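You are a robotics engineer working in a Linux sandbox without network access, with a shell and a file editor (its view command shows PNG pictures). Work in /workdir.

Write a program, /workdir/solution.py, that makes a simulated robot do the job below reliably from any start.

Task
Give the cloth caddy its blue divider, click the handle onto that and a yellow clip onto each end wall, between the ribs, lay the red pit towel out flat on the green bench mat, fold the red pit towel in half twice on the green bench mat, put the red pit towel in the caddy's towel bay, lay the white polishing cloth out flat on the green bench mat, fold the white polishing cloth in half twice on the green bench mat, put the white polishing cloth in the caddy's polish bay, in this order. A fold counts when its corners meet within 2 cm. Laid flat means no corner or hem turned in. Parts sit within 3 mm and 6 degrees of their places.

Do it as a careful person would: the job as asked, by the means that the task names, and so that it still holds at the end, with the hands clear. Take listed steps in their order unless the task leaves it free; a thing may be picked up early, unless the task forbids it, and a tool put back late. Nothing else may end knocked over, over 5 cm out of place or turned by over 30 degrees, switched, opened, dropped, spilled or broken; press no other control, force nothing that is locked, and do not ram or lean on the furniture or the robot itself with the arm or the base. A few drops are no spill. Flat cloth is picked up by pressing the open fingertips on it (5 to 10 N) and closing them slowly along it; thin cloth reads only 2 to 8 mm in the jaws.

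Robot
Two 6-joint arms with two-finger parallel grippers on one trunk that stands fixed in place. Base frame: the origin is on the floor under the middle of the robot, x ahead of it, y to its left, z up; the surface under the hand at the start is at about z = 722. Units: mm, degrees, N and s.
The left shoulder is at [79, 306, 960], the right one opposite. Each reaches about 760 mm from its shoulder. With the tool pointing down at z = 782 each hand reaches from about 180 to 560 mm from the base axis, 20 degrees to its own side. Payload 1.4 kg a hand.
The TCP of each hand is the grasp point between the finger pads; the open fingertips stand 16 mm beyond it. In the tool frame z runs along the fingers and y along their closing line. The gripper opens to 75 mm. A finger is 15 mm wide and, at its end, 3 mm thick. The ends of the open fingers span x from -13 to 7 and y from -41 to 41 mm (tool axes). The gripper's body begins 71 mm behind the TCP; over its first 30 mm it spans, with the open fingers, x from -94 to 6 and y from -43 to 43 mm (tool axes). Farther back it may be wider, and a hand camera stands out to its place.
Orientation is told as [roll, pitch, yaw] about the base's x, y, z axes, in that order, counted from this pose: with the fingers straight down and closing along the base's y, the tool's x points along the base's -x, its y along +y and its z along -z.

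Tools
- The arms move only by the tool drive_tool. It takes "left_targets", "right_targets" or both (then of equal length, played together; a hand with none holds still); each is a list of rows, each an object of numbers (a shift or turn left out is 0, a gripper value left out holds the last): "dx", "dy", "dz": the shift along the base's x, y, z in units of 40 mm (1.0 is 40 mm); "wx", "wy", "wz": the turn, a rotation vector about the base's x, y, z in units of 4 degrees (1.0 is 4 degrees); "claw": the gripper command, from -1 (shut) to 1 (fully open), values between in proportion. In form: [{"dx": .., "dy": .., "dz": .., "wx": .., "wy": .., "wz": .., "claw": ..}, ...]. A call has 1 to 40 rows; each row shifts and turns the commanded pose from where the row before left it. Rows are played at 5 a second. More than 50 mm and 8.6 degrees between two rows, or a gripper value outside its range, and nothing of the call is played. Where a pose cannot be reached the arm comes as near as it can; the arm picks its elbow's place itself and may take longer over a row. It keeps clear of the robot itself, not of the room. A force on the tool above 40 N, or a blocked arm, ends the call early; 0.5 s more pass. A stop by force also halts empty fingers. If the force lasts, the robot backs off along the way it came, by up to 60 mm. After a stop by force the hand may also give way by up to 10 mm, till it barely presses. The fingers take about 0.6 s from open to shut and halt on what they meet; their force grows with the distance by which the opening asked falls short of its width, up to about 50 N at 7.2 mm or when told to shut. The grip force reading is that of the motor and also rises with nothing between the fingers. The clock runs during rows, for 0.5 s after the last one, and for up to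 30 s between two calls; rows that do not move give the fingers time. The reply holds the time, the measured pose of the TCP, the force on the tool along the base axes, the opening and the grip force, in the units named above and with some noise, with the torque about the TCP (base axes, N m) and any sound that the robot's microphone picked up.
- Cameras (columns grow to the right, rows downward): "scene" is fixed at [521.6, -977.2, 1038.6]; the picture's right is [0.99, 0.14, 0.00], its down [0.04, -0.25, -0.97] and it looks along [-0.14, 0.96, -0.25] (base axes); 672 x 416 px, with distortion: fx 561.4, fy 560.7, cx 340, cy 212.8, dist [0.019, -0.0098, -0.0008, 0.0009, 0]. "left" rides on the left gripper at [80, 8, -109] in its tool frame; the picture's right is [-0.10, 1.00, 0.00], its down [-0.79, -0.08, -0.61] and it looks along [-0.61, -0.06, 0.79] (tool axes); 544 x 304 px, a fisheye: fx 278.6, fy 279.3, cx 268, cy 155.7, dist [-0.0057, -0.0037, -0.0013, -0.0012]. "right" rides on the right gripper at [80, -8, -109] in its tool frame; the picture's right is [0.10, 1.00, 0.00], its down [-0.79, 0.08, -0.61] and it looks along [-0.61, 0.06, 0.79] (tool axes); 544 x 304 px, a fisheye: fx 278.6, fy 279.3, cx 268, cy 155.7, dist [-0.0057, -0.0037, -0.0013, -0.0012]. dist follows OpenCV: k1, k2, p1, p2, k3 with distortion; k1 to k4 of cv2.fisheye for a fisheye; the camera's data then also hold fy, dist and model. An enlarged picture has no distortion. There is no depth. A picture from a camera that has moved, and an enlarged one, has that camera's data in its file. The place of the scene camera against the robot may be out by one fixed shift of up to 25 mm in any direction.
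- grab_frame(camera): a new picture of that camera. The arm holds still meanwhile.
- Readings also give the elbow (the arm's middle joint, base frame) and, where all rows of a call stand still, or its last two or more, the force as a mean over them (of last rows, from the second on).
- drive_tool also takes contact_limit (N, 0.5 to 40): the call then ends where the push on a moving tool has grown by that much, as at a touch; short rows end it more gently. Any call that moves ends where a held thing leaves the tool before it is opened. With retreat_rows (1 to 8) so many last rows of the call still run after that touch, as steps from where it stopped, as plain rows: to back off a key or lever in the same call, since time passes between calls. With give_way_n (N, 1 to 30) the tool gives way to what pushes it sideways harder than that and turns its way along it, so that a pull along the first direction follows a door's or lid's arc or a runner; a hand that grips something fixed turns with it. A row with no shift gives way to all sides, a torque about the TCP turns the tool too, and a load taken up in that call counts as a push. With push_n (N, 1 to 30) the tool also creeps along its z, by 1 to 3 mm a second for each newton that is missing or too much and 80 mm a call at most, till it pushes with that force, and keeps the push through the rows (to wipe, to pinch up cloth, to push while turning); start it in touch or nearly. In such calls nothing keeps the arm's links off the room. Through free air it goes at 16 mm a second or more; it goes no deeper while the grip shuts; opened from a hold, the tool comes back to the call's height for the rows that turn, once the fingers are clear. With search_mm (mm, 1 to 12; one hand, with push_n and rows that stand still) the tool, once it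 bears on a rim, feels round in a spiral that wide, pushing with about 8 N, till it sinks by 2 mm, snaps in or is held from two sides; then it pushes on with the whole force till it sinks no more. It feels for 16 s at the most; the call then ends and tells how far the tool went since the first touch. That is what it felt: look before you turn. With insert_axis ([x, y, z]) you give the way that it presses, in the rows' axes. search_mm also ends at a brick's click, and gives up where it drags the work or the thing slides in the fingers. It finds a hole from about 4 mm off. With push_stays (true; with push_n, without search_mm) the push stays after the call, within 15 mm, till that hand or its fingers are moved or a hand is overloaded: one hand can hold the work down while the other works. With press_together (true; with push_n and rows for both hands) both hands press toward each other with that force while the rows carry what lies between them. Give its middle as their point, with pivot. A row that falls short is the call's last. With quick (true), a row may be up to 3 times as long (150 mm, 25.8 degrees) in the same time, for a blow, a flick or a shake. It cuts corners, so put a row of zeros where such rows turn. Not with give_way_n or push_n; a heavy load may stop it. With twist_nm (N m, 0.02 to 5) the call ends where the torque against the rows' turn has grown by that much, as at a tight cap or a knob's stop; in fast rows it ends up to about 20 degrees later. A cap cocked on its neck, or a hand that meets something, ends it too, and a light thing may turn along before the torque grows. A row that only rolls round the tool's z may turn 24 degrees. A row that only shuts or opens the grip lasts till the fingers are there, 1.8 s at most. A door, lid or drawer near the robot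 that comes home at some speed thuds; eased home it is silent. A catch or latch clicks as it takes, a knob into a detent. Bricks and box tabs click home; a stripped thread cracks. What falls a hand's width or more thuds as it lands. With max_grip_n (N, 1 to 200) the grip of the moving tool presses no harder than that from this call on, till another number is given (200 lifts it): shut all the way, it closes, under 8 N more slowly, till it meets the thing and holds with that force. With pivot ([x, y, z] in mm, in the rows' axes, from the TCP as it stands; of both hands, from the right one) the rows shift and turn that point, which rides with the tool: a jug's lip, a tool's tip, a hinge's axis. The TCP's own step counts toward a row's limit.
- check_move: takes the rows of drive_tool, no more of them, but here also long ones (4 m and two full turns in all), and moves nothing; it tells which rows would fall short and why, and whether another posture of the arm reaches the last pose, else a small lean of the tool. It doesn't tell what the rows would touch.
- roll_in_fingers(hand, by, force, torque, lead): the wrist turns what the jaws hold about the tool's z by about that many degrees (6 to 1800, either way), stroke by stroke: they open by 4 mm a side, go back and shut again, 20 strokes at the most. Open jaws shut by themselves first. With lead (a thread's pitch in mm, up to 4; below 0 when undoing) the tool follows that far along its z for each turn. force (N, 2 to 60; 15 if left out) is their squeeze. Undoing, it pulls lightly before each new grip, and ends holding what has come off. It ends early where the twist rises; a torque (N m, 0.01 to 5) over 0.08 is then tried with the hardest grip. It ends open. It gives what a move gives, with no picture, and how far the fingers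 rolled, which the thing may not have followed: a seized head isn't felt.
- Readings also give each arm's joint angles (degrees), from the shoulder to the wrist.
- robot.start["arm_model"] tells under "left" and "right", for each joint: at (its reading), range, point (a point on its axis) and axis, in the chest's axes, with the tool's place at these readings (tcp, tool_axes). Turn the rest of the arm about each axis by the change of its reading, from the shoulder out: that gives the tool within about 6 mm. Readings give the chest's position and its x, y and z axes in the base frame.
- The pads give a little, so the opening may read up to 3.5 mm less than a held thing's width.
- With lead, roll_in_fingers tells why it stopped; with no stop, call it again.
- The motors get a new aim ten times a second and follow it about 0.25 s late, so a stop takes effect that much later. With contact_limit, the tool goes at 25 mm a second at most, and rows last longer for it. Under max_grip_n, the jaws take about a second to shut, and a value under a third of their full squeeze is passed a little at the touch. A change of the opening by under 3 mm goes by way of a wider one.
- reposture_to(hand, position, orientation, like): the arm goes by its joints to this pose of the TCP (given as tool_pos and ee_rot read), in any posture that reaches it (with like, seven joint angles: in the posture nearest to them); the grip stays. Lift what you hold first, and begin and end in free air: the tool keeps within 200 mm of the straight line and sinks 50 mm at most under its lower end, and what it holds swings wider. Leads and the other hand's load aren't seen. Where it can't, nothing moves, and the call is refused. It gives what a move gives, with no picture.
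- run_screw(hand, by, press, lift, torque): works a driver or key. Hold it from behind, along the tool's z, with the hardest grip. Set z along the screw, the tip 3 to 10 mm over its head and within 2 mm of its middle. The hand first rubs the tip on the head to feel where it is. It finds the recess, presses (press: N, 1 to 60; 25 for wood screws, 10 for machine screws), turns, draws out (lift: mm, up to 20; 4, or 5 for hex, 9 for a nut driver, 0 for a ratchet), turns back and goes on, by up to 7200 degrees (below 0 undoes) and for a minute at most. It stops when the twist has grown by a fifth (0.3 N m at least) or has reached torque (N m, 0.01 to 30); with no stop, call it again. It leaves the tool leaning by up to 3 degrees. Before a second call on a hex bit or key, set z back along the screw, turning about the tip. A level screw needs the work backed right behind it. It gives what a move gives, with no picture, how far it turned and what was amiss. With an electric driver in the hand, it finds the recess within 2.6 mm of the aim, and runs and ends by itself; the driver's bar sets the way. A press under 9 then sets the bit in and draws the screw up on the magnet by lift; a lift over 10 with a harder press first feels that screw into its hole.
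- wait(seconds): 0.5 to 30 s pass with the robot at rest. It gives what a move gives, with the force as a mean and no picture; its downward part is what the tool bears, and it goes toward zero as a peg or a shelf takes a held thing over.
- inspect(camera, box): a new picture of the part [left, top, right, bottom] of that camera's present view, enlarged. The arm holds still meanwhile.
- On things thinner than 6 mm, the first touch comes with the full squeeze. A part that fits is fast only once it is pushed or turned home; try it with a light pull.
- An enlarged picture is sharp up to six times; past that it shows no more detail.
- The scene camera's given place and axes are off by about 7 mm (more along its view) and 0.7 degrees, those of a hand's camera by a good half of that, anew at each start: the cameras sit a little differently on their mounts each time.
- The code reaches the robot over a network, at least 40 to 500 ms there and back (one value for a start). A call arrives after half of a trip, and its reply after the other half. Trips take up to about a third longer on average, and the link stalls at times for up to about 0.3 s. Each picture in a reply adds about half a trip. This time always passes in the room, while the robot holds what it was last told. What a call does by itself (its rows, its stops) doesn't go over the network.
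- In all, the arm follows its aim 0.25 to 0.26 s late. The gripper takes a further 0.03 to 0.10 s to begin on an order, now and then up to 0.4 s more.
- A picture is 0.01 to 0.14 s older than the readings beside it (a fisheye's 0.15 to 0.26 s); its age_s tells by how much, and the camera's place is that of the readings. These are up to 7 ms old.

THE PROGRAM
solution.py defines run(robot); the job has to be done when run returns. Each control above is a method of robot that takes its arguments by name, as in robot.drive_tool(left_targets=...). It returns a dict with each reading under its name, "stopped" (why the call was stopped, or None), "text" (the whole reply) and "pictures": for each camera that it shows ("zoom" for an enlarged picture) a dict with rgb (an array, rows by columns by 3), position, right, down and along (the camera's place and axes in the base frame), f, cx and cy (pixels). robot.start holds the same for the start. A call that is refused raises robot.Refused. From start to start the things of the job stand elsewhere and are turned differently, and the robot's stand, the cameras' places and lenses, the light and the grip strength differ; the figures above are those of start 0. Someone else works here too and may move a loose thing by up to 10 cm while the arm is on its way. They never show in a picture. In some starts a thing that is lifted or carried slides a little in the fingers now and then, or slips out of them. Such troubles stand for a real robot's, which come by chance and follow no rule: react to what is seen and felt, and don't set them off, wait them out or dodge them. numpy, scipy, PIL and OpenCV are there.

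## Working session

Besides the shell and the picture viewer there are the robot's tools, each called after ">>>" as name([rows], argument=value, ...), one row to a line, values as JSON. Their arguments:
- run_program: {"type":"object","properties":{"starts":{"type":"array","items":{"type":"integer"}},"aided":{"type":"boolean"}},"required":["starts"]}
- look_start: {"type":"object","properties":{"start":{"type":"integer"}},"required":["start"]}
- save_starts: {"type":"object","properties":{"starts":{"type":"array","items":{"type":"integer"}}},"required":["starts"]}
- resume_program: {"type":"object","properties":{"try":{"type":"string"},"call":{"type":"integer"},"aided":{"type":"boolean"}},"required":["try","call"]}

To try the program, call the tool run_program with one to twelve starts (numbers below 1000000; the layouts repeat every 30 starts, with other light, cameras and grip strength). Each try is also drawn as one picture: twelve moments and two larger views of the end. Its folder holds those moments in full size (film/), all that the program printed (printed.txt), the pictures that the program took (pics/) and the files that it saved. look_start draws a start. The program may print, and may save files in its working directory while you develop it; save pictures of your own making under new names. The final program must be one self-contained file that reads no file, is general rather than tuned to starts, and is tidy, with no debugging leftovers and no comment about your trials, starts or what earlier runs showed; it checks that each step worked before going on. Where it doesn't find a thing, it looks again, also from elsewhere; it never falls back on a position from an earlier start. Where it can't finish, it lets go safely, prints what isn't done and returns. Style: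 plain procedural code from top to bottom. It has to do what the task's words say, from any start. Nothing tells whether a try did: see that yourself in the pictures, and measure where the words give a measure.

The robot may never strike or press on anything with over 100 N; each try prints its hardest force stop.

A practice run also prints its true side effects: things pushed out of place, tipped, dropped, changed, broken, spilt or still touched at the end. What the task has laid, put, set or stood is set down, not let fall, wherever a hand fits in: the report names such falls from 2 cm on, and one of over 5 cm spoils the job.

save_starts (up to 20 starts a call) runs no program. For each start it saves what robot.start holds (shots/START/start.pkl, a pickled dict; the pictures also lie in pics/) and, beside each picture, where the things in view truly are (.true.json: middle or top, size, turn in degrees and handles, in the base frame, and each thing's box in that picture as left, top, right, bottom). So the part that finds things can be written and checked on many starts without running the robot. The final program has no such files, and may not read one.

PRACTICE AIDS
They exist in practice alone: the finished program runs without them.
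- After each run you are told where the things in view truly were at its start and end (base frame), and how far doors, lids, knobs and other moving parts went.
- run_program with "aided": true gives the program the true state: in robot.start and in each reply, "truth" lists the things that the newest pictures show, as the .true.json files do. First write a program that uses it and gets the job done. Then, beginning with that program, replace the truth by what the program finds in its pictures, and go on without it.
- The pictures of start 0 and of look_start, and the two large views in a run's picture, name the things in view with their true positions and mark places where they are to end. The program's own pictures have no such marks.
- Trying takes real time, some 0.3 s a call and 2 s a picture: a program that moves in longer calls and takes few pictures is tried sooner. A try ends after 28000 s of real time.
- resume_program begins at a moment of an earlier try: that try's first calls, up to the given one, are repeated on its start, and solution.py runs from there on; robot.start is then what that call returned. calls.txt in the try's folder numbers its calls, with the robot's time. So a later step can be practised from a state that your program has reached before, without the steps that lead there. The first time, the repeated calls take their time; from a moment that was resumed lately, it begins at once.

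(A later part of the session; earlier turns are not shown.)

>>> run_program(starts=[240,241,246,247,257,265,269,272,273,280,282,294], aided=true)

```text
start 240: the program ran to its end; ended at 711 s after 323 calls; force stops 0; side effects: none; picture: runs/028_start240/film.png
truly, at the start (base frame, mm): blue divider middle [625.0, -100.0, 757.0], turned -90.0 degrees; carrying handle middle [335.0, 93.0, 736.0], turned -90.0 degrees; yellow label clip middle [412.0, 131.0, 735.0], turned -90.0 degrees; yellow label clip middle [426.0, 54.0, 735.0], turned 91.0 degrees; red pit towel middle [673.0, -449.0, 739.0], its own corners [[630.0, -424.0, 725.0], [612.0, -538.0, 728.0], [759.0, -399.0, 725.0], [642.0, -322.0, 726.0]], 40% lying open; green bench mat top [435.0, -175.0, 724.0], turned -90.0 degrees; caddy's towel bay top [549.0, 93.0, 726.0], turned -90.0 degrees; white polishing cloth middle [355.0, -444.0, 739.0], its own corners [[276.0, -385.0, 742.0], [272.0, -447.0, 736.0], [431.0, -481.0, 723.0], [404.0, -357.0, 723.0]], 25% lying open; caddy's polish bay top [371.0, 93.0, 726.0], turned -90.0 degrees; green club t-shirt middle [417.0, 357.0, 748.0], its own corners (two of the hem, then the upper outer ends) [[524.0, 305.0, 724.0], [429.0, 400.0, 724.0], [426.0, 369.0, 728.0], [461.0, 268.0, 723.0]], the middle of its top edge [351.0, 372.0, 726.0], 22% lying open; folded blue t-shirt middle [688.0, 364.0, 753.0], turned -89.0 degrees; folded blue t-shirt middle [685.0, 368.0, 732.0], turned -91.0 degrees; cloth caddy middle [460.0, 93.0, 744.0], turned -90.0 degrees
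truly, at the end (base frame, mm): blue divider middle [460.0, 93.0, 757.0], turned -90.0 degrees; carrying handle middle [460.0, 93.0, 788.0], turned -90.0 degrees; yellow label clip middle [282.0, 93.0, 761.0], turned -90.0 degrees; yellow label clip middle [637.0, 94.0, 761.0], turned 90.0 degrees; red pit towel middle [560.0, 89.0, 740.0], its own corners [[483.0, 56.0, 747.0], [496.0, 50.0, 729.0], [492.0, 38.0, 732.0], [483.0, 41.0, 738.0]], 27% lying open; green bench mat top [435.0, -175.0, 724.0], turned -90.0 degrees; caddy's towel bay top [549.0, 94.0, 726.0], turned -90.0 degrees; white polishing cloth middle [351.0, 107.0, 738.0], its own corners [[289.0, 78.0, 759.0], [293.0, 72.0, 741.0], [285.0, 72.0, 728.0], [289.0, 97.0, 756.0]], 21% lying open; caddy's polish bay top [371.0, 93.0, 726.0], turned -90.0 degrees; green club t-shirt middle [417.0, 357.0, 748.0], its own corners (two of the hem, then the upper outer ends) [[524.0, 305.0, 724.0], [429.0, 400.0, 724.0], [426.0, 369.0, 728.0], [461.0, 268.0, 723.0]], the middle of its top edge [351.0, 372.0, 726.0], 22% lying open; cloth caddy middle [460.0, 94.0, 744.0], turned -90.0 degrees
The red pit towel is folded; its corners measure 0 mm apart, give or take 5.
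The white polishing cloth is folded; its corners measure 0 mm apart, give or take 5.
The caddy is assembled and both cloths are in their bays.

start 241: the program ran to its end; ended at 821 s after 382 calls; force stops 0; side effects: none; picture: runs/028_start241/film.png
truly, at the start (base frame, mm): blue divider middle [575.0, -150.0, 757.0], turned -90.0 degrees; carrying handle middle [285.0, 43.0, 736.0], turned -90.0 degrees; yellow label clip middle [347.0, 64.0, 735.0], turned 147.0 degrees; yellow label clip middle [362.0, 5.0, 735.0], turned -90.0 degrees; red pit towel middle [607.0, -461.0, 740.0], its own corners [[581.0, -412.0, 726.0], [517.0, -519.0, 725.0], [729.0, -517.0, 727.0], [652.0, -339.0, 726.0]], 44% lying open; green bench mat top [385.0, -225.0, 724.0], turned -90.0 degrees; caddy's towel bay top [499.0, 43.0, 726.0], turned -90.0 degrees; white polishing cloth middle [372.0, -487.0, 737.0], its own corners [[312.0, -423.0, 723.0], [294.0, -476.0, 736.0], [440.0, -542.0, 723.0], [450.0, -437.0, 723.0]], 26% lying open; caddy's polish bay top [321.0, 43.0, 726.0], turned -90.0 degrees; green club t-shirt middle [367.0, 307.0, 748.0], its own corners (two of the hem, then the upper outer ends) [[474.0, 255.0, 724.0], [379.0, 350.0, 724.0], [376.0, 319.0, 728.0], [411.0, 218.0, 723.0]], the middle of its top edge [301.0, 322.0, 726.0], 22% lying open; folded blue t-shirt middle [638.0, 314.0, 753.0], turned -89.0 degrees; folded blue t-shirt middle [635.0, 318.0, 732.0], turned -91.0 degrees; cloth caddy middle [410.0, 43.0, 744.0], turned -90.0 degrees
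truly, at the end (base frame, mm): blue divider middle [410.0, 43.0, 757.0], turned -90.0 degrees; carrying handle middle [410.0, 43.0, 788.0], turned -90.0 degrees; yellow label clip middle [232.0, 43.0, 761.0], turned -90.0 degrees; yellow label clip middle [587.0, 43.0, 761.0], turned -90.0 degrees; red pit towel middle [503.0, 42.0, 739.0], its own corners [[426.0, 6.0, 750.0], [437.0, 0.0, 729.0], [435.0, -11.0, 732.0], [438.0, -16.0, 735.0]], 27% lying open; green bench mat top [385.0, -225.0, 724.0], turned -90.0 degrees; caddy's towel bay top [499.0, 43.0, 726.0], turned -90.0 degrees; white polishing cloth middle [307.0, 29.0, 736.0], its own corners [[349.0, -35.0, 738.0], [365.0, -29.0, 736.0], [362.0, -23.0, 730.0], [356.0, -32.0, 727.0]], 22% lying open; caddy's polish bay top [321.0, 43.0, 726.0], turned -90.0 degrees; green club t-shirt middle [367.0, 307.0, 748.0], its own corners (two of the hem, then the upper outer ends) [[474.0, 255.0, 724.0], [379.0, 350.0, 724.0], [376.0, 319.0, 728.0], [411.0, 218.0, 723.0]], the middle of its top edge [301.0, 322.0, 726.0], 22% lying open; cloth caddy middle [410.0, 43.0, 744.0], turned -90.0 degrees; folded blue t-shirt middle [638.0, 314.0, 753.0], turned -89.0 degrees; folded blue t-shirt middle [635.0, 318.0, 732.0], turned -91.0 degrees
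The white polishing cloth is folded; its corners measure 0 mm apart, give or take 5.
The red pit towel is folded; its corners measure 0 mm apart, give or take 5.
The caddy is assembled and both cloths are in their bays.

start 246: the program ran to its end; ended at 938 s after 461 calls; force stops 1, the hardest at 40 N; side effects: none; picture: runs/028_start246/film.png
truly, at the start (base frame, mm): blue divider middle [625.0, -150.0, 757.0], turned -90.0 degrees; carrying handle middle [352.0, 33.0, 736.0], turned -176.0 degrees; yellow label clip middle [412.0, 81.0, 735.0], turned -90.0 degrees; yellow label clip middle [412.0, 5.0, 735.0], turned -90.0 degrees; red pit towel middle [654.0, -497.0, 740.0], its own corners [[597.0, -468.0, 726.0], [591.0, -585.0, 728.0], [740.0, -446.0, 725.0], [619.0, -374.0, 726.0]], 38% lying open; green bench mat top [435.0, -225.0, 724.0], turned -90.0 degrees; caddy's towel bay top [549.0, 43.0, 726.0], turned -90.0 degrees; white polishing cloth middle [398.0, -493.0, 739.0], its own corners [[294.0, -452.0, 733.0], [331.0, -494.0, 743.0], [452.0, -508.0, 724.0], [461.0, -414.0, 736.0]], 24% lying open; caddy's polish bay top [371.0, 43.0, 726.0], turned -90.0 degrees; green club t-shirt middle [418.0, 306.0, 748.0], its own corners (two of the hem, then the upper outer ends) [[524.0, 255.0, 724.0], [429.0, 350.0, 724.0], [426.0, 319.0, 728.0], [461.0, 217.0, 723.0]], the middle of its top edge [352.0, 322.0, 726.0], 22% lying open; folded blue t-shirt middle [688.0, 314.0, 753.0], turned -89.0 degrees; folded blue t-shirt middle [685.0, 317.0, 732.0], turned -91.0 degrees; cloth caddy middle [460.0, 43.0, 744.0], turned -90.0 degrees
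truly, at the end (base frame, mm): blue divider middle [463.0, 43.0, 757.0], turned -90.0 degrees; carrying handle middle [463.0, 43.0, 788.0], turned 90.0 degrees; yellow label clip middle [285.0, 43.0, 761.0], turned -90.0 degrees; yellow label clip middle [640.0, 42.0, 761.0], turned -90.0 degrees; red pit towel middle [550.0, 45.0, 742.0], its own corners [[489.0, -22.0, 739.0], [497.0, -20.0, 736.0], [498.0, -11.0, 729.0], [492.0, -6.0, 747.0]], 24% lying open; green bench mat top [435.0, -225.0, 724.0], turned -90.0 degrees; caddy's towel bay top [552.0, 42.0, 726.0], turned -90.0 degrees; white polishing cloth middle [365.0, 49.0, 737.0], its own corners [[295.0, -3.0, 727.0], [335.0, 40.0, 729.0], [290.0, 11.0, 731.0], [297.0, -6.0, 733.0]], 23% lying open; caddy's polish bay top [374.0, 43.0, 726.0], turned -90.0 degrees; green club t-shirt middle [418.0, 306.0, 748.0], its own corners (two of the hem, then the upper outer ends) [[524.0, 255.0, 724.0], [429.0, 350.0, 724.0], [426.0, 319.0, 728.0], [461.0, 217.0, 723.0]], the middle of its top edge [352.0, 322.0, 726.0], 22% lying open; cloth caddy middle [463.0, 43.0, 744.0], turned -90.0 degrees
The red pit towel is folded; its corners measure 0 mm apart, give or take 5.
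The white polishing cloth is folded; its corners measure 0 mm apart, give or take 5.
The caddy is assembled and both cloths are in their bays.

start 247: the program ran to its end; ended at 1308 s after 548 calls; force stops 0; side effects: none; picture: runs/028_start247/film.png
truly, at the start (base frame, mm): blue divider middle [575.0, -100.0, 757.0], turned -90.0 degrees; carrying handle middle [288.0, 76.0, 736.0], turned -16.0 degrees; yellow label clip middle [363.0, 91.0, 735.0], turned -122.0 degrees; yellow label clip middle [368.0, 32.0, 735.0], turned -1.0 degrees; red pit towel middle [593.0, -452.0, 738.0], its own corners [[523.0, -432.0, 725.0], [518.0, -536.0, 731.0], [710.0, -531.0, 726.0], [622.0, -299.0, 726.0]], 51% lying open; green bench mat top [385.0, -175.0, 724.0], turned -90.0 degrees; caddy's towel bay top [499.0, 93.0, 726.0], turned -90.0 degrees; white polishing cloth middle [303.0, -438.0, 738.0], its own corners [[223.0, -394.0, 727.0], [225.0, -476.0, 737.0], [374.0, -443.0, 723.0], [337.0, -344.0, 723.0]], 27% lying open; caddy's polish bay top [321.0, 93.0, 726.0], turned -90.0 degrees; green club t-shirt middle [368.0, 356.0, 748.0], its own corners (two of the hem, then the upper outer ends) [[474.0, 305.0, 724.0], [379.0, 400.0, 724.0], [376.0, 369.0, 728.0], [411.0, 267.0, 723.0]], the middle of its top edge [302.0, 372.0, 726.0], 22% lying open; folded blue t-shirt middle [638.0, 364.0, 753.0], turned -89.0 degrees; folded blue t-shirt middle [635.0, 367.0, 732.0], turned -91.0 degrees; cloth caddy middle [410.0, 93.0, 744.0], turned -90.0 degrees
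truly, at the end (base frame, mm): blue divider middle [410.0, 93.0, 757.0], turned -90.0 degrees; carrying handle middle [410.0, 93.0, 788.0], turned -90.0 degrees; yellow label clip middle [232.0, 93.0, 761.0], turned 89.0 degrees; yellow label clip middle [587.0, 93.0, 761.0], turned -90.0 degrees; red pit towel middle [502.0, 92.0, 741.0], its own corners [[437.0, 44.0, 746.0], [444.0, 37.0, 729.0], [455.0, 28.0, 735.0], [435.0, 34.0, 734.0]], 25% lying open; green bench mat top [385.0, -175.0, 724.0], turned -90.0 degrees; caddy's towel bay top [499.0, 93.0, 726.0], turned -90.0 degrees; white polishing cloth middle [307.0, 111.0, 737.0], its own corners [[235.0, 87.0, 733.0], [239.0, 93.0, 756.0], [236.0, 74.0, 752.0], [235.0, 88.0, 743.0]], 23% lying open; caddy's polish bay top [321.0, 93.0, 726.0], turned -90.0 degrees; green club t-shirt middle [368.0, 356.0, 748.0], its own corners (two of the hem, then the upper outer ends) [[474.0, 305.0, 724.0], [379.0, 400.0, 724.0], [376.0, 369.0, 728.0], [411.0, 267.0, 723.0]], the middle of its top edge [302.0, 372.0, 726.0], 22% lying open; cloth caddy middle [410.0, 93.0, 744.0], turned -90.0 degrees; folded blue t-shirt middle [638.0, 364.0, 753.0], turned -89.0 degrees; folded blue t-shirt middle [635.0, 367.0, 732.0], turned -91.0 degrees
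The white polishing cloth is folded; its corners measure 0 mm apart, give or take 5.
The red pit towel is folded; its corners measure 0 mm apart, give or take 5.
The caddy is assembled and both cloths are in their bays.

start 257: the program ran to its end; ended at 718 s after 348 calls; force stops 0; side effects: none; picture: runs/028_start257/film.png
truly, at the start (base frame, mm): blue divider middle [675.0, -100.0, 757.0], turned -90.0 degrees; carrying handle middle [385.0, 93.0, 736.0], turned -90.0 degrees; yellow label clip middle [444.0, 110.0, 735.0], turned 76.0 degrees; yellow label clip middle [444.0, 49.0, 735.0], turned -61.0 degrees; red pit towel middle [667.0, -418.0, 738.0], its own corners [[597.0, -383.0, 725.0], [585.0, -501.0, 727.0], [770.0, -434.0, 725.0], [707.0, -272.0, 727.0]], 47% lying open; green bench mat top [485.0, -175.0, 724.0], turned -90.0 degrees; caddy's towel bay top [599.0, 93.0, 726.0], turned -90.0 degrees; white polishing cloth middle [445.0, -463.0, 740.0], its own corners [[356.0, -418.0, 741.0], [363.0, -482.0, 737.0], [518.0, -490.0, 723.0], [494.0, -371.0, 723.0]], 26% lying open; caddy's polish bay top [421.0, 93.0, 726.0], turned -90.0 degrees; green club t-shirt middle [468.0, 356.0, 748.0], its own corners (two of the hem, then the upper outer ends) [[574.0, 305.0, 724.0], [479.0, 400.0, 724.0], [476.0, 369.0, 728.0], [511.0, 267.0, 723.0]], the middle of its top edge [402.0, 372.0, 726.0], 22% lying open; folded blue t-shirt middle [738.0, 364.0, 753.0], turned -89.0 degrees; folded blue t-shirt middle [735.0, 367.0, 732.0], turned -91.0 degrees; cloth caddy middle [510.0, 93.0, 744.0], turned -90.0 degrees
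truly, at the end (base frame, mm): blue divider middle [507.0, 93.0, 757.0], turned -90.0 degrees; carrying handle middle [507.0, 93.0, 788.0], turned -90.0 degrees; yellow label clip middle [329.0, 92.0, 761.0], turned 89.0 degrees; yellow label clip middle [684.0, 93.0, 761.0], turned -90.0 degrees; red pit towel middle [613.0, 89.0, 742.0], its own corners [[532.0, 60.0, 747.0], [552.0, 50.0, 729.0], [542.0, 47.0, 732.0], [539.0, 38.0, 737.0]], 25% lying open; green bench mat top [485.0, -175.0, 724.0], turned -90.0 degrees; caddy's towel bay top [596.0, 93.0, 726.0], turned -90.0 degrees; white polishing cloth middle [405.0, 108.0, 739.0], its own corners [[363.0, 64.0, 760.0], [336.0, 95.0, 757.0], [337.0, 51.0, 738.0], [346.0, 77.0, 745.0]], 22% lying open; caddy's polish bay top [418.0, 93.0, 726.0], turned -90.0 degrees; green club t-shirt middle [468.0, 356.0, 748.0], its own corners (two of the hem, then the upper outer ends) [[574.0, 305.0, 724.0], [479.0, 400.0, 724.0], [476.0, 369.0, 728.0], [511.0, 267.0, 723.0]], the middle of its top edge [402.0, 372.0, 726.0], 22% lying open; cloth caddy middle [507.0, 93.0, 744.0], turned -90.0 degrees
The white polishing cloth is folded; its corners measure 0 mm apart, give or take 5.
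The red pit towel is folded; its corners measure 0 mm apart, give or take 5.
The caddy is assembled and both cloths are in their bays.

start 265: the program ran to its end; ended at 917 s after 423 calls; force stops 0; side effects: none; picture: runs/028_start265/film.png
truly, at the start (base frame, mm): blue divider middle [625.0, -200.0, 757.0], turned -90.0 degrees; carrying handle middle [346.0, -19.0, 736.0], turned -2.0 degrees; yellow label clip middle [412.0, 31.0, 735.0], turned -90.0 degrees; yellow label clip middle [412.0, -45.0, 735.0], turned -90.0 degrees; red pit towel middle [623.0, -510.0, 738.0], its own corners [[530.0, -505.0, 725.0], [543.0, -595.0, 731.0], [728.0, -508.0, 726.0], [676.0, -386.0, 726.0]], 47% lying open; green bench mat top [435.0, -275.0, 724.0], turned -90.0 degrees; caddy's towel bay top [549.0, -7.0, 726.0], turned -90.0 degrees; white polishing cloth middle [359.0, -521.0, 739.0], its own corners [[279.0, -474.0, 723.0], [274.0, -536.0, 733.0], [444.0, -551.0, 723.0], [451.0, -475.0, 735.0]], 25% lying open; caddy's polish bay top [371.0, -7.0, 726.0], turned -90.0 degrees; green club t-shirt middle [417.0, 257.0, 748.0], its own corners (two of the hem, then the upper outer ends) [[524.0, 205.0, 724.0], [429.0, 300.0, 724.0], [426.0, 269.0, 728.0], [461.0, 168.0, 723.0]], the middle of its top edge [351.0, 272.0, 726.0], 22% lying open; folded blue t-shirt middle [688.0, 264.0, 753.0], turned -89.0 degrees; folded blue t-shirt middle [685.0, 268.0, 732.0], turned -91.0 degrees; cloth caddy middle [460.0, -7.0, 744.0], turned -90.0 degrees
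truly, at the end (base frame, mm): blue divider middle [459.0, -6.0, 757.0], turned -90.0 degrees; carrying handle middle [459.0, -6.0, 788.0], turned -90.0 degrees; yellow label clip middle [281.0, -7.0, 761.0], turned -90.0 degrees; yellow label clip middle [636.0, -6.0, 761.0], turned -90.0 degrees; red pit towel middle [551.0, -3.0, 742.0], its own corners [[497.0, -63.0, 729.0], [480.0, -37.0, 750.0], [485.0, -60.0, 741.0], [490.0, -58.0, 735.0]], 25% lying open; green bench mat top [435.0, -275.0, 724.0], turned -90.0 degrees; caddy's towel bay top [548.0, -6.0, 726.0], turned -90.0 degrees; white polishing cloth middle [357.0, -11.0, 735.0], its own corners [[415.0, -71.0, 732.0], [405.0, -74.0, 731.0], [409.0, -84.0, 735.0], [407.0, -73.0, 739.0]], 24% lying open; caddy's polish bay top [370.0, -7.0, 726.0], turned -90.0 degrees; green club t-shirt middle [417.0, 257.0, 748.0], its own corners (two of the hem, then the upper outer ends) [[524.0, 205.0, 724.0], [429.0, 300.0, 724.0], [426.0, 269.0, 728.0], [461.0, 168.0, 723.0]], the middle of its top edge [351.0, 272.0, 726.0], 22% lying open; cloth caddy middle [459.0, -6.0, 744.0], turned -90.0 degrees
The white polishing cloth is folded; its corners measure 0 mm apart, give or take 5.
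The red pit towel is folded; its corners measure 0 mm apart, give or take 5.
The caddy is assembled and both cloths are in their bays.

start 269: the program ran to its end; ended at 431 s after 257 calls; force stops 0; side effects: none; picture: runs/028_start269/film.png
truly, at the start (base frame, mm): blue divider middle [675.0, -150.0, 757.0], turned -90.0 degrees; carrying handle middle [372.0, 44.0, 736.0], turned -93.0 degrees; yellow label clip middle [462.0, 81.0, 735.0], turned -90.0 degrees; yellow label clip middle [462.0, 5.0, 735.0], turned -90.0 degrees; red pit towel middle [635.0, -517.0, 739.0], its own corners [[559.0, -485.0, 725.0], [549.0, -585.0, 730.0], [741.0, -541.0, 725.0], [686.0, -376.0, 727.0]], 46% lying open; green bench mat top [485.0, -225.0, 724.0], turned -90.0 degrees; caddy's towel bay top [599.0, 43.0, 726.0], turned -90.0 degrees; white polishing cloth middle [416.0, -490.0, 740.0], its own corners [[330.0, -437.0, 746.0], [343.0, -491.0, 742.0], [487.0, -530.0, 723.0], [468.0, -404.0, 723.0]], 25% lying open; caddy's polish bay top [421.0, 43.0, 726.0], turned -90.0 degrees; cloth caddy middle [510.0, 43.0, 744.0], turned -90.0 degrees; green club t-shirt middle [467.0, 307.0, 748.0], its own corners (two of the hem, then the upper outer ends) [[574.0, 255.0, 724.0], [479.0, 350.0, 724.0], [476.0, 319.0, 728.0], [511.0, 218.0, 723.0]], the middle of its top edge [401.0, 322.0, 726.0], 22% lying open
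truly, at the end (base frame, mm): blue divider middle [509.0, 42.0, 757.0], turned -90.0 degrees; carrying handle middle [509.0, 42.0, 788.0], turned -90.0 degrees; yellow label clip middle [332.0, 43.0, 761.0], turned -90.0 degrees; yellow label clip middle [686.0, 39.0, 768.0], turned -90.0 degrees; red pit towel middle [635.0, -517.0, 739.0], its own corners [[559.0, -485.0, 725.0], [549.0, -585.0, 730.0], [741.0, -541.0, 725.0], [686.0, -376.0, 727.0]], 46% lying open; green bench mat top [485.0, -225.0, 724.0], turned -90.0 degrees; caddy's towel bay top [598.0, 42.0, 726.0], turned -90.0 degrees; white polishing cloth middle [416.0, -490.0, 740.0], its own corners [[330.0, -437.0, 746.0], [343.0, -491.0, 742.0], [487.0, -530.0, 723.0], [468.0, -404.0, 723.0]], 25% lying open; caddy's polish bay top [420.0, 42.0, 726.0], turned -90.0 degrees; green club t-shirt middle [467.0, 307.0, 748.0], its own corners (two of the hem, then the upper outer ends) [[574.0, 255.0, 724.0], [479.0, 350.0, 724.0], [476.0, 319.0, 728.0], [511.0, 218.0, 723.0]], the middle of its top edge [401.0, 322.0, 726.0], 22% lying open; cloth caddy middle [509.0, 42.0, 744.0], turned -90.0 degrees
Stopped: no loose clip was found standing upright. Not done: fit the far clip, lay out, fold and stow the red pit towel, lay out, fold and stow the white polishing cloth.

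start 272: the program ran to its end; ended at 922 s after 413 calls; force stops 0; side effects: none; picture: runs/028_start272/film.png
truly, at the start (base frame, mm): blue divider middle [625.0, -100.0, 757.0], turned -90.0 degrees; carrying handle middle [360.0, 104.0, 736.0], turned -96.0 degrees; yellow label clip middle [412.0, 131.0, 735.0], turned -90.0 degrees; yellow label clip middle [412.0, 55.0, 735.0], turned -90.0 degrees; red pit towel middle [631.0, -401.0, 735.0], its own corners [[546.0, -362.0, 725.0], [526.0, -452.0, 729.0], [730.0, -437.0, 725.0], [709.0, -269.0, 727.0]], 54% lying open; green bench mat top [435.0, -175.0, 724.0], turned -90.0 degrees; caddy's towel bay top [549.0, 93.0, 726.0], turned -90.0 degrees; white polishing cloth middle [337.0, -420.0, 741.0], its own corners [[248.0, -371.0, 738.0], [260.0, -432.0, 737.0], [400.0, -450.0, 723.0], [383.0, -341.0, 723.0]], 24% lying open; caddy's polish bay top [371.0, 93.0, 726.0], turned -90.0 degrees; green club t-shirt middle [418.0, 356.0, 748.0], its own corners (two of the hem, then the upper outer ends) [[524.0, 305.0, 724.0], [429.0, 400.0, 724.0], [426.0, 369.0, 728.0], [461.0, 267.0, 723.0]], the middle of its top edge [352.0, 372.0, 726.0], 22% lying open; folded blue t-shirt middle [688.0, 364.0, 753.0], turned -89.0 degrees; folded blue t-shirt middle [685.0, 367.0, 732.0], turned -91.0 degrees; cloth caddy middle [460.0, 93.0, 744.0], turned -90.0 degrees
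truly, at the end (base frame, mm): blue divider middle [460.0, 93.0, 757.0], turned -90.0 degrees; carrying handle middle [460.0, 93.0, 788.0], turned -90.0 degrees; yellow label clip middle [282.0, 93.0, 761.0], turned -90.0 degrees; yellow label clip middle [637.0, 93.0, 761.0], turned -90.0 degrees; red pit towel middle [553.0, 93.0, 739.0], its own corners [[481.0, 63.0, 762.0], [499.0, 47.0, 729.0], [484.0, 46.0, 746.0], [478.0, 44.0, 753.0]], 26% lying open; green bench mat top [435.0, -175.0, 724.0], turned -90.0 degrees; caddy's towel bay top [549.0, 93.0, 726.0], turned -90.0 degrees; white polishing cloth middle [348.0, 108.0, 736.0], its own corners [[285.0, 66.0, 763.0], [291.0, 69.0, 745.0], [285.0, 59.0, 740.0], [290.0, 83.0, 768.0]], 23% lying open; caddy's polish bay top [371.0, 93.0, 726.0], turned -90.0 degrees; green club t-shirt middle [418.0, 356.0, 748.0], its own corners (two of the hem, then the upper outer ends) [[524.0, 305.0, 724.0], [429.0, 400.0, 724.0], [426.0, 369.0, 728.0], [461.0, 267.0, 723.0]], the middle of its top edge [352.0, 372.0, 726.0], 22% lying open; cloth caddy middle [460.0, 93.0, 744.0], turned -90.0 degrees
The red pit towel is folded; its corners measure 0 mm apart, give or take 5.
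The white polishing cloth is folded; its corners measure 0 mm apart, give or take 5.
The caddy is assembled and both cloths are in their bays.

start 273: the program ran to its end; ended at 664 s after 326 calls; force stops 0; side effects: none; picture: runs/028_start273/film.png
truly, at the start (base frame, mm): blue divider middle [575.0, -150.0, 757.0], turned -90.0 degrees; carrying handle middle [285.0, 43.0, 736.0], turned -90.0 degrees; yellow label clip middle [362.0, 81.0, 735.0], turned -90.0 degrees; yellow label clip middle [377.0, -8.0, 735.0], turned -49.0 degrees; red pit towel middle [543.0, -477.0, 737.0], its own corners [[452.0, -440.0, 725.0], [441.0, -527.0, 730.0], [644.0, -511.0, 725.0], [623.0, -349.0, 727.0]], 52% lying open; green bench mat top [385.0, -225.0, 724.0], turned -90.0 degrees; caddy's towel bay top [499.0, 43.0, 726.0], turned -90.0 degrees; white polishing cloth middle [321.0, -480.0, 740.0], its own corners [[242.0, -424.0, 723.0], [245.0, -488.0, 739.0], [408.0, -521.0, 723.0], [393.0, -417.0, 741.0]], 27% lying open; caddy's polish bay top [321.0, 43.0, 726.0], turned -90.0 degrees; cloth caddy middle [410.0, 43.0, 744.0], turned -90.0 degrees; green club t-shirt middle [367.0, 307.0, 748.0], its own corners (two of the hem, then the upper outer ends) [[474.0, 255.0, 724.0], [379.0, 350.0, 724.0], [376.0, 319.0, 728.0], [411.0, 218.0, 723.0]], the middle of its top edge [301.0, 322.0, 726.0], 22% lying open
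truly, at the end (base frame, mm): blue divider middle [411.0, 46.0, 757.0], turned -91.0 degrees; carrying handle middle [411.0, 46.0, 788.0], turned -90.0 degrees; yellow label clip middle [234.0, 47.0, 761.0], turned 89.0 degrees; yellow label clip middle [590.0, 48.0, 763.0], turned -92.0 degrees; red pit towel middle [543.0, -477.0, 737.0], its own corners [[452.0, -440.0, 725.0], [441.0, -527.0, 730.0], [644.0, -511.0, 725.0], [623.0, -349.0, 727.0]], 52% lying open; green bench mat top [385.0, -225.0, 724.0], turned -90.0 degrees; caddy's towel bay top [501.0, 45.0, 726.0], turned -91.0 degrees; white polishing cloth middle [321.0, -480.0, 740.0], its own corners [[242.0, -424.0, 723.0], [245.0, -488.0, 739.0], [408.0, -521.0, 723.0], [393.0, -417.0, 741.0]], 27% lying open; caddy's polish bay top [323.0, 46.0, 726.0], turned -91.0 degrees; green club t-shirt middle [367.0, 307.0, 748.0], its own corners (two of the hem, then the upper outer ends) [[474.0, 255.0, 724.0], [379.0, 350.0, 724.0], [376.0, 319.0, 728.0], [411.0, 218.0, 723.0]], the middle of its top edge [301.0, 322.0, 726.0], 22% lying open; cloth caddy middle [412.0, 46.0, 744.0], turned -91.0 degrees; folded blue t-shirt middle [638.0, 314.0, 753.0], turned -89.0 degrees; folded blue t-shirt middle [635.0, 318.0, 732.0], turned -91.0 degrees
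Stopped: no loose clip was found standing upright. Not done: fit the far clip, lay out, fold and stow the red pit towel, lay out, fold and stow the white polishing cloth.

start 280: the program ran to its end; ended at 1230 s after 470 calls; force stops 0; side effects: none; picture: runs/028_start280/film.png
truly, at the start (base frame, mm): blue divider middle [625.0, -150.0, 757.0], turned -90.0 degrees; carrying handle middle [335.0, 43.0, 736.0], turned -90.0 degrees; yellow label clip middle [400.0, 38.0, 735.0], turned 175.0 degrees; yellow label clip middle [397.0, -13.0, 735.0], turned 123.0 degrees; red pit towel middle [610.0, -511.0, 739.0], its own corners [[532.0, -491.0, 725.0], [528.0, -587.0, 731.0], [708.0, -521.0, 725.0], [645.0, -365.0, 726.0]], 46% lying open; green bench mat top [435.0, -225.0, 724.0], turned -90.0 degrees; caddy's towel bay top [549.0, 43.0, 726.0], turned -90.0 degrees; white polishing cloth middle [364.0, -480.0, 740.0], its own corners [[276.0, -434.0, 737.0], [281.0, -496.0, 737.0], [442.0, -506.0, 723.0], [418.0, -391.0, 723.0]], 27% lying open; caddy's polish bay top [371.0, 43.0, 726.0], turned -90.0 degrees; green club t-shirt middle [417.0, 307.0, 748.0], its own corners (two of the hem, then the upper outer ends) [[524.0, 255.0, 724.0], [429.0, 350.0, 724.0], [426.0, 319.0, 728.0], [461.0, 218.0, 723.0]], the middle of its top edge [351.0, 322.0, 726.0], 22% lying open; folded blue t-shirt middle [688.0, 314.0, 753.0], turned -89.0 degrees; folded blue t-shirt middle [685.0, 318.0, 732.0], turned -91.0 degrees; cloth caddy middle [460.0, 43.0, 744.0], turned -90.0 degrees
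truly, at the end (base frame, mm): blue divider middle [459.0, 43.0, 757.0], turned -90.0 degrees; carrying handle middle [459.0, 43.0, 788.0], turned -90.0 degrees; yellow label clip middle [282.0, 43.0, 761.0], turned 90.0 degrees; yellow label clip middle [637.0, 43.0, 761.0], turned 90.0 degrees; red pit towel middle [435.0, -216.0, 731.0], its own corners [[532.0, -91.0, 729.0], [550.0, -345.0, 728.0], [297.0, -309.0, 727.0], [397.0, -73.0, 727.0]], 80% lying open; green bench mat top [435.0, -225.0, 724.0], turned -90.0 degrees; caddy's towel bay top [548.0, 43.0, 726.0], turned -90.0 degrees; white polishing cloth middle [364.0, -480.0, 740.0], its own corners [[276.0, -434.0, 737.0], [281.0, -496.0, 737.0], [442.0, -506.0, 723.0], [418.0, -391.0, 723.0]], 27% lying open; caddy's polish bay top [370.0, 43.0, 726.0], turned -90.0 degrees; green club t-shirt middle [417.0, 307.0, 748.0], its own corners (two of the hem, then the upper outer ends) [[524.0, 255.0, 724.0], [429.0, 350.0, 724.0], [426.0, 319.0, 728.0], [461.0, 218.0, 723.0]], the middle of its top edge [351.0, 322.0, 726.0], 22% lying open; cloth caddy middle [459.0, 43.0, 744.0], turned -90.0 degrees

start 282: the program ran to its end; ended at 749 s after 368 calls; force stops 0; side effects: none; picture: runs/028_start282/film.png
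truly, at the start (base frame, mm): blue divider middle [575.0, -150.0, 757.0], turned -90.0 degrees; carrying handle middle [285.0, 43.0, 736.0], turned -90.0 degrees; yellow label clip middle [362.0, 81.0, 735.0], turned -90.0 degrees; yellow label clip middle [362.0, 5.0, 735.0], turned -90.0 degrees; red pit towel middle [603.0, -456.0, 738.0], its own corners [[530.0, -423.0, 725.0], [519.0, -536.0, 728.0], [709.0, -473.0, 725.0], [644.0, -312.0, 727.0]], 46% lying open; green bench mat top [385.0, -225.0, 724.0], turned -90.0 degrees; caddy's towel bay top [499.0, 43.0, 726.0], turned -90.0 degrees; white polishing cloth middle [352.0, -498.0, 738.0], its own corners [[276.0, -437.0, 725.0], [278.0, -505.0, 745.0], [427.0, -548.0, 723.0], [407.0, -421.0, 723.0]], 26% lying open; caddy's polish bay top [321.0, 43.0, 726.0], turned -90.0 degrees; green club t-shirt middle [367.0, 307.0, 748.0], its own corners (two of the hem, then the upper outer ends) [[474.0, 255.0, 724.0], [379.0, 350.0, 724.0], [376.0, 319.0, 728.0], [411.0, 218.0, 723.0]], the middle of its top edge [301.0, 322.0, 726.0], 22% lying open; folded blue t-shirt middle [638.0, 314.0, 753.0], turned -89.0 degrees; folded blue t-shirt middle [635.0, 318.0, 732.0], turned -91.0 degrees; cloth caddy middle [410.0, 43.0, 744.0], turned -90.0 degrees
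truly, at the end (base frame, mm): blue divider middle [410.0, 43.0, 757.0], turned -90.0 degrees; carrying handle middle [410.0, 43.0, 788.0], turned -90.0 degrees; yellow label clip middle [232.0, 43.0, 761.0], turned -90.0 degrees; yellow label clip middle [587.0, 43.0, 761.0], turned -90.0 degrees; red pit towel middle [507.0, 41.0, 740.0], its own corners [[438.0, -11.0, 746.0], [451.0, -7.0, 729.0], [446.0, -22.0, 730.0], [439.0, -15.0, 735.0]], 27% lying open; green bench mat top [385.0, -225.0, 724.0], turned -90.0 degrees; caddy's towel bay top [499.0, 43.0, 726.0], turned -90.0 degrees; white polishing cloth middle [304.0, 33.0, 735.0], its own corners [[355.0, -34.0, 735.0], [351.0, -38.0, 735.0], [351.0, -32.0, 736.0], [356.0, -16.0, 744.0]], 24% lying open; caddy's polish bay top [321.0, 43.0, 726.0], turned -90.0 degrees; green club t-shirt middle [367.0, 307.0, 748.0], its own corners (two of the hem, then the upper outer ends) [[474.0, 255.0, 724.0], [379.0, 350.0, 724.0], [376.0, 319.0, 728.0], [411.0, 218.0, 723.0]], the middle of its top edge [301.0, 322.0, 726.0], 22% lying open; cloth caddy middle [410.0, 43.0, 744.0], turned -90.0 degrees; folded blue t-shirt middle [638.0, 314.0, 753.0], turned -89.0 degrees; folded blue t-shirt middle [635.0, 318.0, 732.0], turned -91.0 degrees
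The red pit towel is folded; its corners measure 0 mm apart, give or take 5.
The white polishing cloth is folded; its corners measure 0 mm apart, give or take 5.
The caddy is assembled and both cloths are in their bays.

start 294: the program ran to its end; ended at 1298 s after 585 calls; force stops 2, the hardest at 40 N; side effects: none; picture: runs/028_start294/film.png
truly, at the start (base frame, mm): blue divider middle [675.0, -100.0, 757.0], turned -90.0 degrees; carrying handle middle [385.0, 93.0, 736.0], turned -90.0 degrees; yellow label clip middle [462.0, 131.0, 735.0], turned -90.0 degrees; yellow label clip middle [467.0, 35.0, 735.0], turned -94.0 degrees; red pit towel middle [667.0, -427.0, 736.0], its own corners [[594.0, -378.0, 725.0], [561.0, -463.0, 725.0], [775.0, -454.0, 725.0], [749.0, -297.0, 727.0]], 51% lying open; green bench mat top [485.0, -175.0, 724.0], turned -90.0 degrees; caddy's towel bay top [599.0, 93.0, 726.0], turned -90.0 degrees; white polishing cloth middle [436.0, -417.0, 739.0], its own corners [[342.0, -370.0, 736.0], [353.0, -425.0, 737.0], [510.0, -450.0, 723.0], [478.0, -325.0, 726.0]], 27% lying open; caddy's polish bay top [421.0, 93.0, 726.0], turned -90.0 degrees; green club t-shirt middle [467.0, 357.0, 748.0], its own corners (two of the hem, then the upper outer ends) [[574.0, 305.0, 724.0], [479.0, 400.0, 724.0], [476.0, 369.0, 728.0], [511.0, 268.0, 723.0]], the middle of its top edge [401.0, 372.0, 726.0], 22% lying open; folded blue t-shirt middle [738.0, 364.0, 753.0], turned -89.0 degrees; folded blue t-shirt middle [735.0, 368.0, 732.0], turned -91.0 degrees; cloth caddy middle [510.0, 93.0, 744.0], turned -90.0 degrees
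truly, at the end (base frame, mm): blue divider middle [510.0, 93.0, 757.0], turned -90.0 degrees; carrying handle middle [510.0, 93.0, 788.0], turned -90.0 degrees; yellow label clip middle [332.0, 93.0, 761.0], turned -89.0 degrees; yellow label clip middle [687.0, 94.0, 761.0], turned -90.0 degrees; red pit towel middle [615.0, 95.0, 743.0], its own corners [[532.0, 63.0, 743.0], [554.0, 67.0, 729.0], [551.0, 57.0, 732.0], [538.0, 53.0, 734.0]], 25% lying open; green bench mat top [485.0, -175.0, 724.0], turned -90.0 degrees; caddy's towel bay top [598.0, 94.0, 726.0], turned -90.0 degrees; white polishing cloth middle [402.0, 113.0, 736.0], its own corners [[334.0, 84.0, 743.0], [338.0, 82.0, 757.0], [342.0, 94.0, 757.0], [334.0, 87.0, 739.0]], 21% lying open; caddy's polish bay top [420.0, 94.0, 726.0], turned -90.0 degrees; green club t-shirt middle [467.0, 357.0, 748.0], its own corners (two of the hem, then the upper outer ends) [[574.0, 305.0, 724.0], [479.0, 400.0, 724.0], [476.0, 369.0, 728.0], [511.0, 268.0, 723.0]], the middle of its top edge [401.0, 372.0, 726.0], 22% lying open; cloth caddy middle [509.0, 94.0, 744.0], turned -90.0 degrees
The red pit towel is folded; its corners measure 0 mm apart, give or take 5.
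The white polishing cloth is folded; its corners measure 0 mm apart, give or take 5.
The caddy is assembled and both cloths are in their bays.
```

```bash
cd /workdir; for s in 269 273; do echo "##### $s"; grep -v "^ *$" runs/028_start$s/log.txt | cut -c1-200 | tail -n 60; done
```

```text
##### 269
201 press [  7.2  18.4 -10.0] [-1.0, 0.6, 0.6]
202 pressed clip felt 0 true [-0.5 -2.0  7.0] -2.0 23
205 locate {'caddy': 0.97, 'mat': 1.0} [ 0.0 -0.0 -0.0 -0.4 -0.7  0.1]
207 locate {'caddy': 0.99, 'mat': 1.0} [-0.0  0.0 -0.0  0.4  0.8 -0.1]
207 fit clip 0.58 err [0.3 0.1 0.1] 3.11 tilt 23 4.1
208 line [-2.5 -4.0]
209 line [-2.4 -1.3]
210 line [-2.7  0.3]
211 line [-2.5 -0.0]
212 line [-1.7  0.3]
215 TEXT whole_job>mount>mount>made_fast>press_home>send ['stopped in row 11 (left hand): the arm was blocked (hand on something outside); the commanded pose is now the measured one']
215 press [  1.9  26.8 -12.9] [1.5, -0.3, 1.0]
216 pressed clip felt 0 true [-0.5 -2.0  7.0] -2.0 23
219 locate {'caddy': 0.98, 'mat': 1.0} [ 0.0 -0.0 -0.0 -0.6 -0.7  0.0]
221 locate {'caddy': 0.99, 'mat': 1.0} [-0.0  0.0 -0.0  0.6  0.7 -0.1]
221 fit clip 0.6 err [0.1 0.9 0.5] 3.07 tilt 23 4.46
222 line [-3.9  0.4]
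223 line [-3.5  0.4]
224 line [-3.6  0.2]
225 line [-2.3 -0.3]
226 line [-1.8 -0.7]
229 TEXT whole_job>mount>mount>made_fast>press_home>send ['stopped in row 8 (left hand): the arm was blocked (hand on something outside); the commanded pose is now the measured one']
229 press [  2.3  25.0 -18.0] [-1.2, 0.4, 2.6]
230 pressed clip felt 0 true [-0.5 -3.0  7.0] 0.0 23
233 locate {'caddy': 0.95, 'mat': 0.98} [ 0.0 -0.0 -0.0 -1.0 -1.6 -0.1]
235 locate {'caddy': 0.99, 'mat': 1.0} [-0.0  0.0 -0.0  0.5  0.7 -0.1]
235 fit clip 0.52 err [0.3 0.7 1.2] 0.82 tilt 23 3.79
238 locate {'caddy': 0.99, 'mat': 0.96} [-0.0  0.1 -0.0 -0.7  0.9  0.1]
240 locate {'caddy': 0.97, 'mat': 1.0} [-0.0  0.0 -0.0  0.4  0.5 -0.1]
240 spot clip 0.12
240 spot clip 0.12
242 locate {'caddy': 0.99, 'mat': 0.98} [-0.0 -0.0 -0.0 -0.7 -0.3  0.1]
244 locate {'caddy': 1.0, 'mat': 0.95} [ 0.0  0.0  0.0  0.6 -0.1 -0.1]
244 spot clip 0.12
244 spot clip 0.12
246 locate {'caddy': 0.99, 'mat': 0.99} [ 0.1 -0.1  0.0 -0.1 -0.1  0.0]
246 spot clip 0.17
246 spot clip 0.17
248 locate {'caddy': 1.0, 'mat': 0.97} [ 0.0 -0.0 -0.0  0.2 -0.3 -0.1]
250 locate {'caddy': 0.99, 'mat': 1.0} [-0.0  0.0 -0.0  0.0  0.2 -0.1]
250 spot clip 0.11
250 spot clip 0.11
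252 locate {'caddy': 0.99, 'mat': 0.99} [ 0.0 -0.0  0.0 -0.2 -0.1  0.1]
254 locate {'caddy': 0.99, 'mat': 1.0} [-0.0  0.0 -0.0  0.1  0.7 -0.0]
254 spot clip 0.14
254 spot clip 0.14
254 TROUBLE t):
  File "solution.py", line 2573, in whole_job
    mount(hand, name, end)
    ~~~~~^^^^^^^^^^^^^^^^^
  File "solution.py", line 2713, in mount
    def mount(h,n,e=0): log('=====',n,e,S['reply']['time_s']);_mount(h,n,e)
                                                              ~~~~~~^^^^^^^
  File "solution.py", line 1457, in mount
    sources, loose = find_parts(hand, name)
                     ~~~~~~~~~~^^^^^^^^^^^^
  File "solution.py", line 1025, in find_parts
    raise RuntimeError(f'no loose {name} was found standing upright')
RuntimeError: no loose clip was found standing upright
257 END sim 430.4 real 734.74 cpu 15.85
##### 273
269 line [-2.1 -2.9]
270 line [ 0.0 -1.4]
271 line [ 0.2 -1.0]
273 press [ 7.6 -4.6 -7.4] [-3.1, 4.5, 6.7]
274 pressed clip felt 0 true [0.5 4.0 5.0] -1.0 16
277 locate {'caddy': 0.99, 'mat': 1.0} [ 0.0 -0.1 -0.0 -0.6 -0.9  0.1]
279 locate {'caddy': 0.99, 'mat': 1.0} [ 0.0  0.1  0.0  0.4  1.0 -0.1]
279 fit clip 0.69 err [ 0.4 -0.0 -1.0] -0.23 tilt 16 3.88
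280 line [-1.7  0.2]
281 line [-1.8  0.2]
282 line [ 0.4 -0.0]
284 press [ 1.5 -2.4 -4.0] [-4.0, 3.6, 16.5]
285 pressed clip felt 0 true [0.5 3.0 3.0] -2.0 12
288 locate {'caddy': 0.99, 'mat': 0.99} [ 0.0 -0.0 -0.0 -0.4 -1.1  0.0]
290 locate {'caddy': 0.99, 'mat': 1.0} [ 0.0  0.0  0.0  0.4  0.9 -0.0]
290 fit clip 0.75 err [0.4 0.4 0.1] 0.17 tilt 12 5.45
291 line [-1.7  2.0]
292 line [-1.9 -0.1]
293 line [ 0.0 -1.8]
294 line [ 1.9 -1.5]
295 line [ 2.2 -0.6]
298 TEXT whole_job>mount>mount>made_fast>press_home>send ['stopped in row 11 (left hand): the arm was blocked (hand on something outside); the commanded pose is now the measured one']
298 press [ 1.1 -3.3 -0.6] [-3.2, 1.4, 5.5]
299 pressed clip felt 0 true [0.4 5.1 2.0] -1.0 8
302 locate {'caddy': 0.99, 'mat': 0.97} [ 0.0 -0.0 -0.0 -0.4 -1.6  0.0]
304 locate {'caddy': 0.99, 'mat': 1.0} [ 0.0  0.0  0.0  0.5  0.9 -0.0]
304 fit clip 0.89 err [ 0.2 -1.9  0.8] -0.36 tilt 8 5.74
307 locate {'caddy': 0.99, 'mat': 0.97} [-0.0  0.0 -0.0 -0.7  0.0  0.0]
309 locate {'caddy': 0.99, 'mat': 1.0} [ 0.0 -0.0 -0.0  0.5  0.5 -0.1]
309 spot clip 0.11
309 spot clip 0.11
311 locate {'caddy': 0.98, 'mat': 0.97} [-0.0  0.0  0.0 -0.9 -0.5  0.1]
313 locate {'caddy': 0.99, 'mat': 0.96} [-0.0  0.0  0.0  0.7 -0.1 -0.2]
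313 spot clip 0.12
313 spot clip 0.12
315 locate {'caddy': 0.99, 'mat': 0.99} [ 0.1 -0.2 -0.0  0.3 -0.0  0.1]
315 spot clip 0.17
315 spot clip 0.17
317 locate {'caddy': 0.98, 'mat': 0.98} [ 0.0  0.0 -0.0  0.1  0.0 -0.0]
319 locate {'caddy': 0.96, 'mat': 1.0} [ 0.0  0.0 -0.0  0.3 -0.0 -0.1]
319 spot clip 0.12
319 spot clip 0.12
321 locate {'caddy': 0.99, 'mat': 0.97} [-0.0 -0.0  0.0 -0.7 -0.1  0.1]
323 locate {'caddy': 1.0, 'mat': 0.99} [-0.0  0.0 -0.0  0.3  0.1 -0.0]
323 spot clip 0.13
323 spot clip 0.13
323 TROUBLE t):
  File "solution.py", line 2573, in whole_job
    mount(hand, name, end)
    ~~~~~^^^^^^^^^^^^^^^^^
  File "solution.py", line 2713, in mount
    def mount(h,n,e=0): log('=====',n,e,S['reply']['time_s']);_mount(h,n,e)
                                                              ~~~~~~^^^^^^^
  File "solution.py", line 1457, in mount
    sources, loose = find_parts(hand, name)
                     ~~~~~~~~~~^^^^^^^^^^^^
  File "solution.py", line 1025, in find_parts
    raise RuntimeError(f'no loose {name} was found standing upright')
RuntimeError: no loose clip was found standing upright
326 END sim 663.7 real 1065.74 cpu 33.98
```

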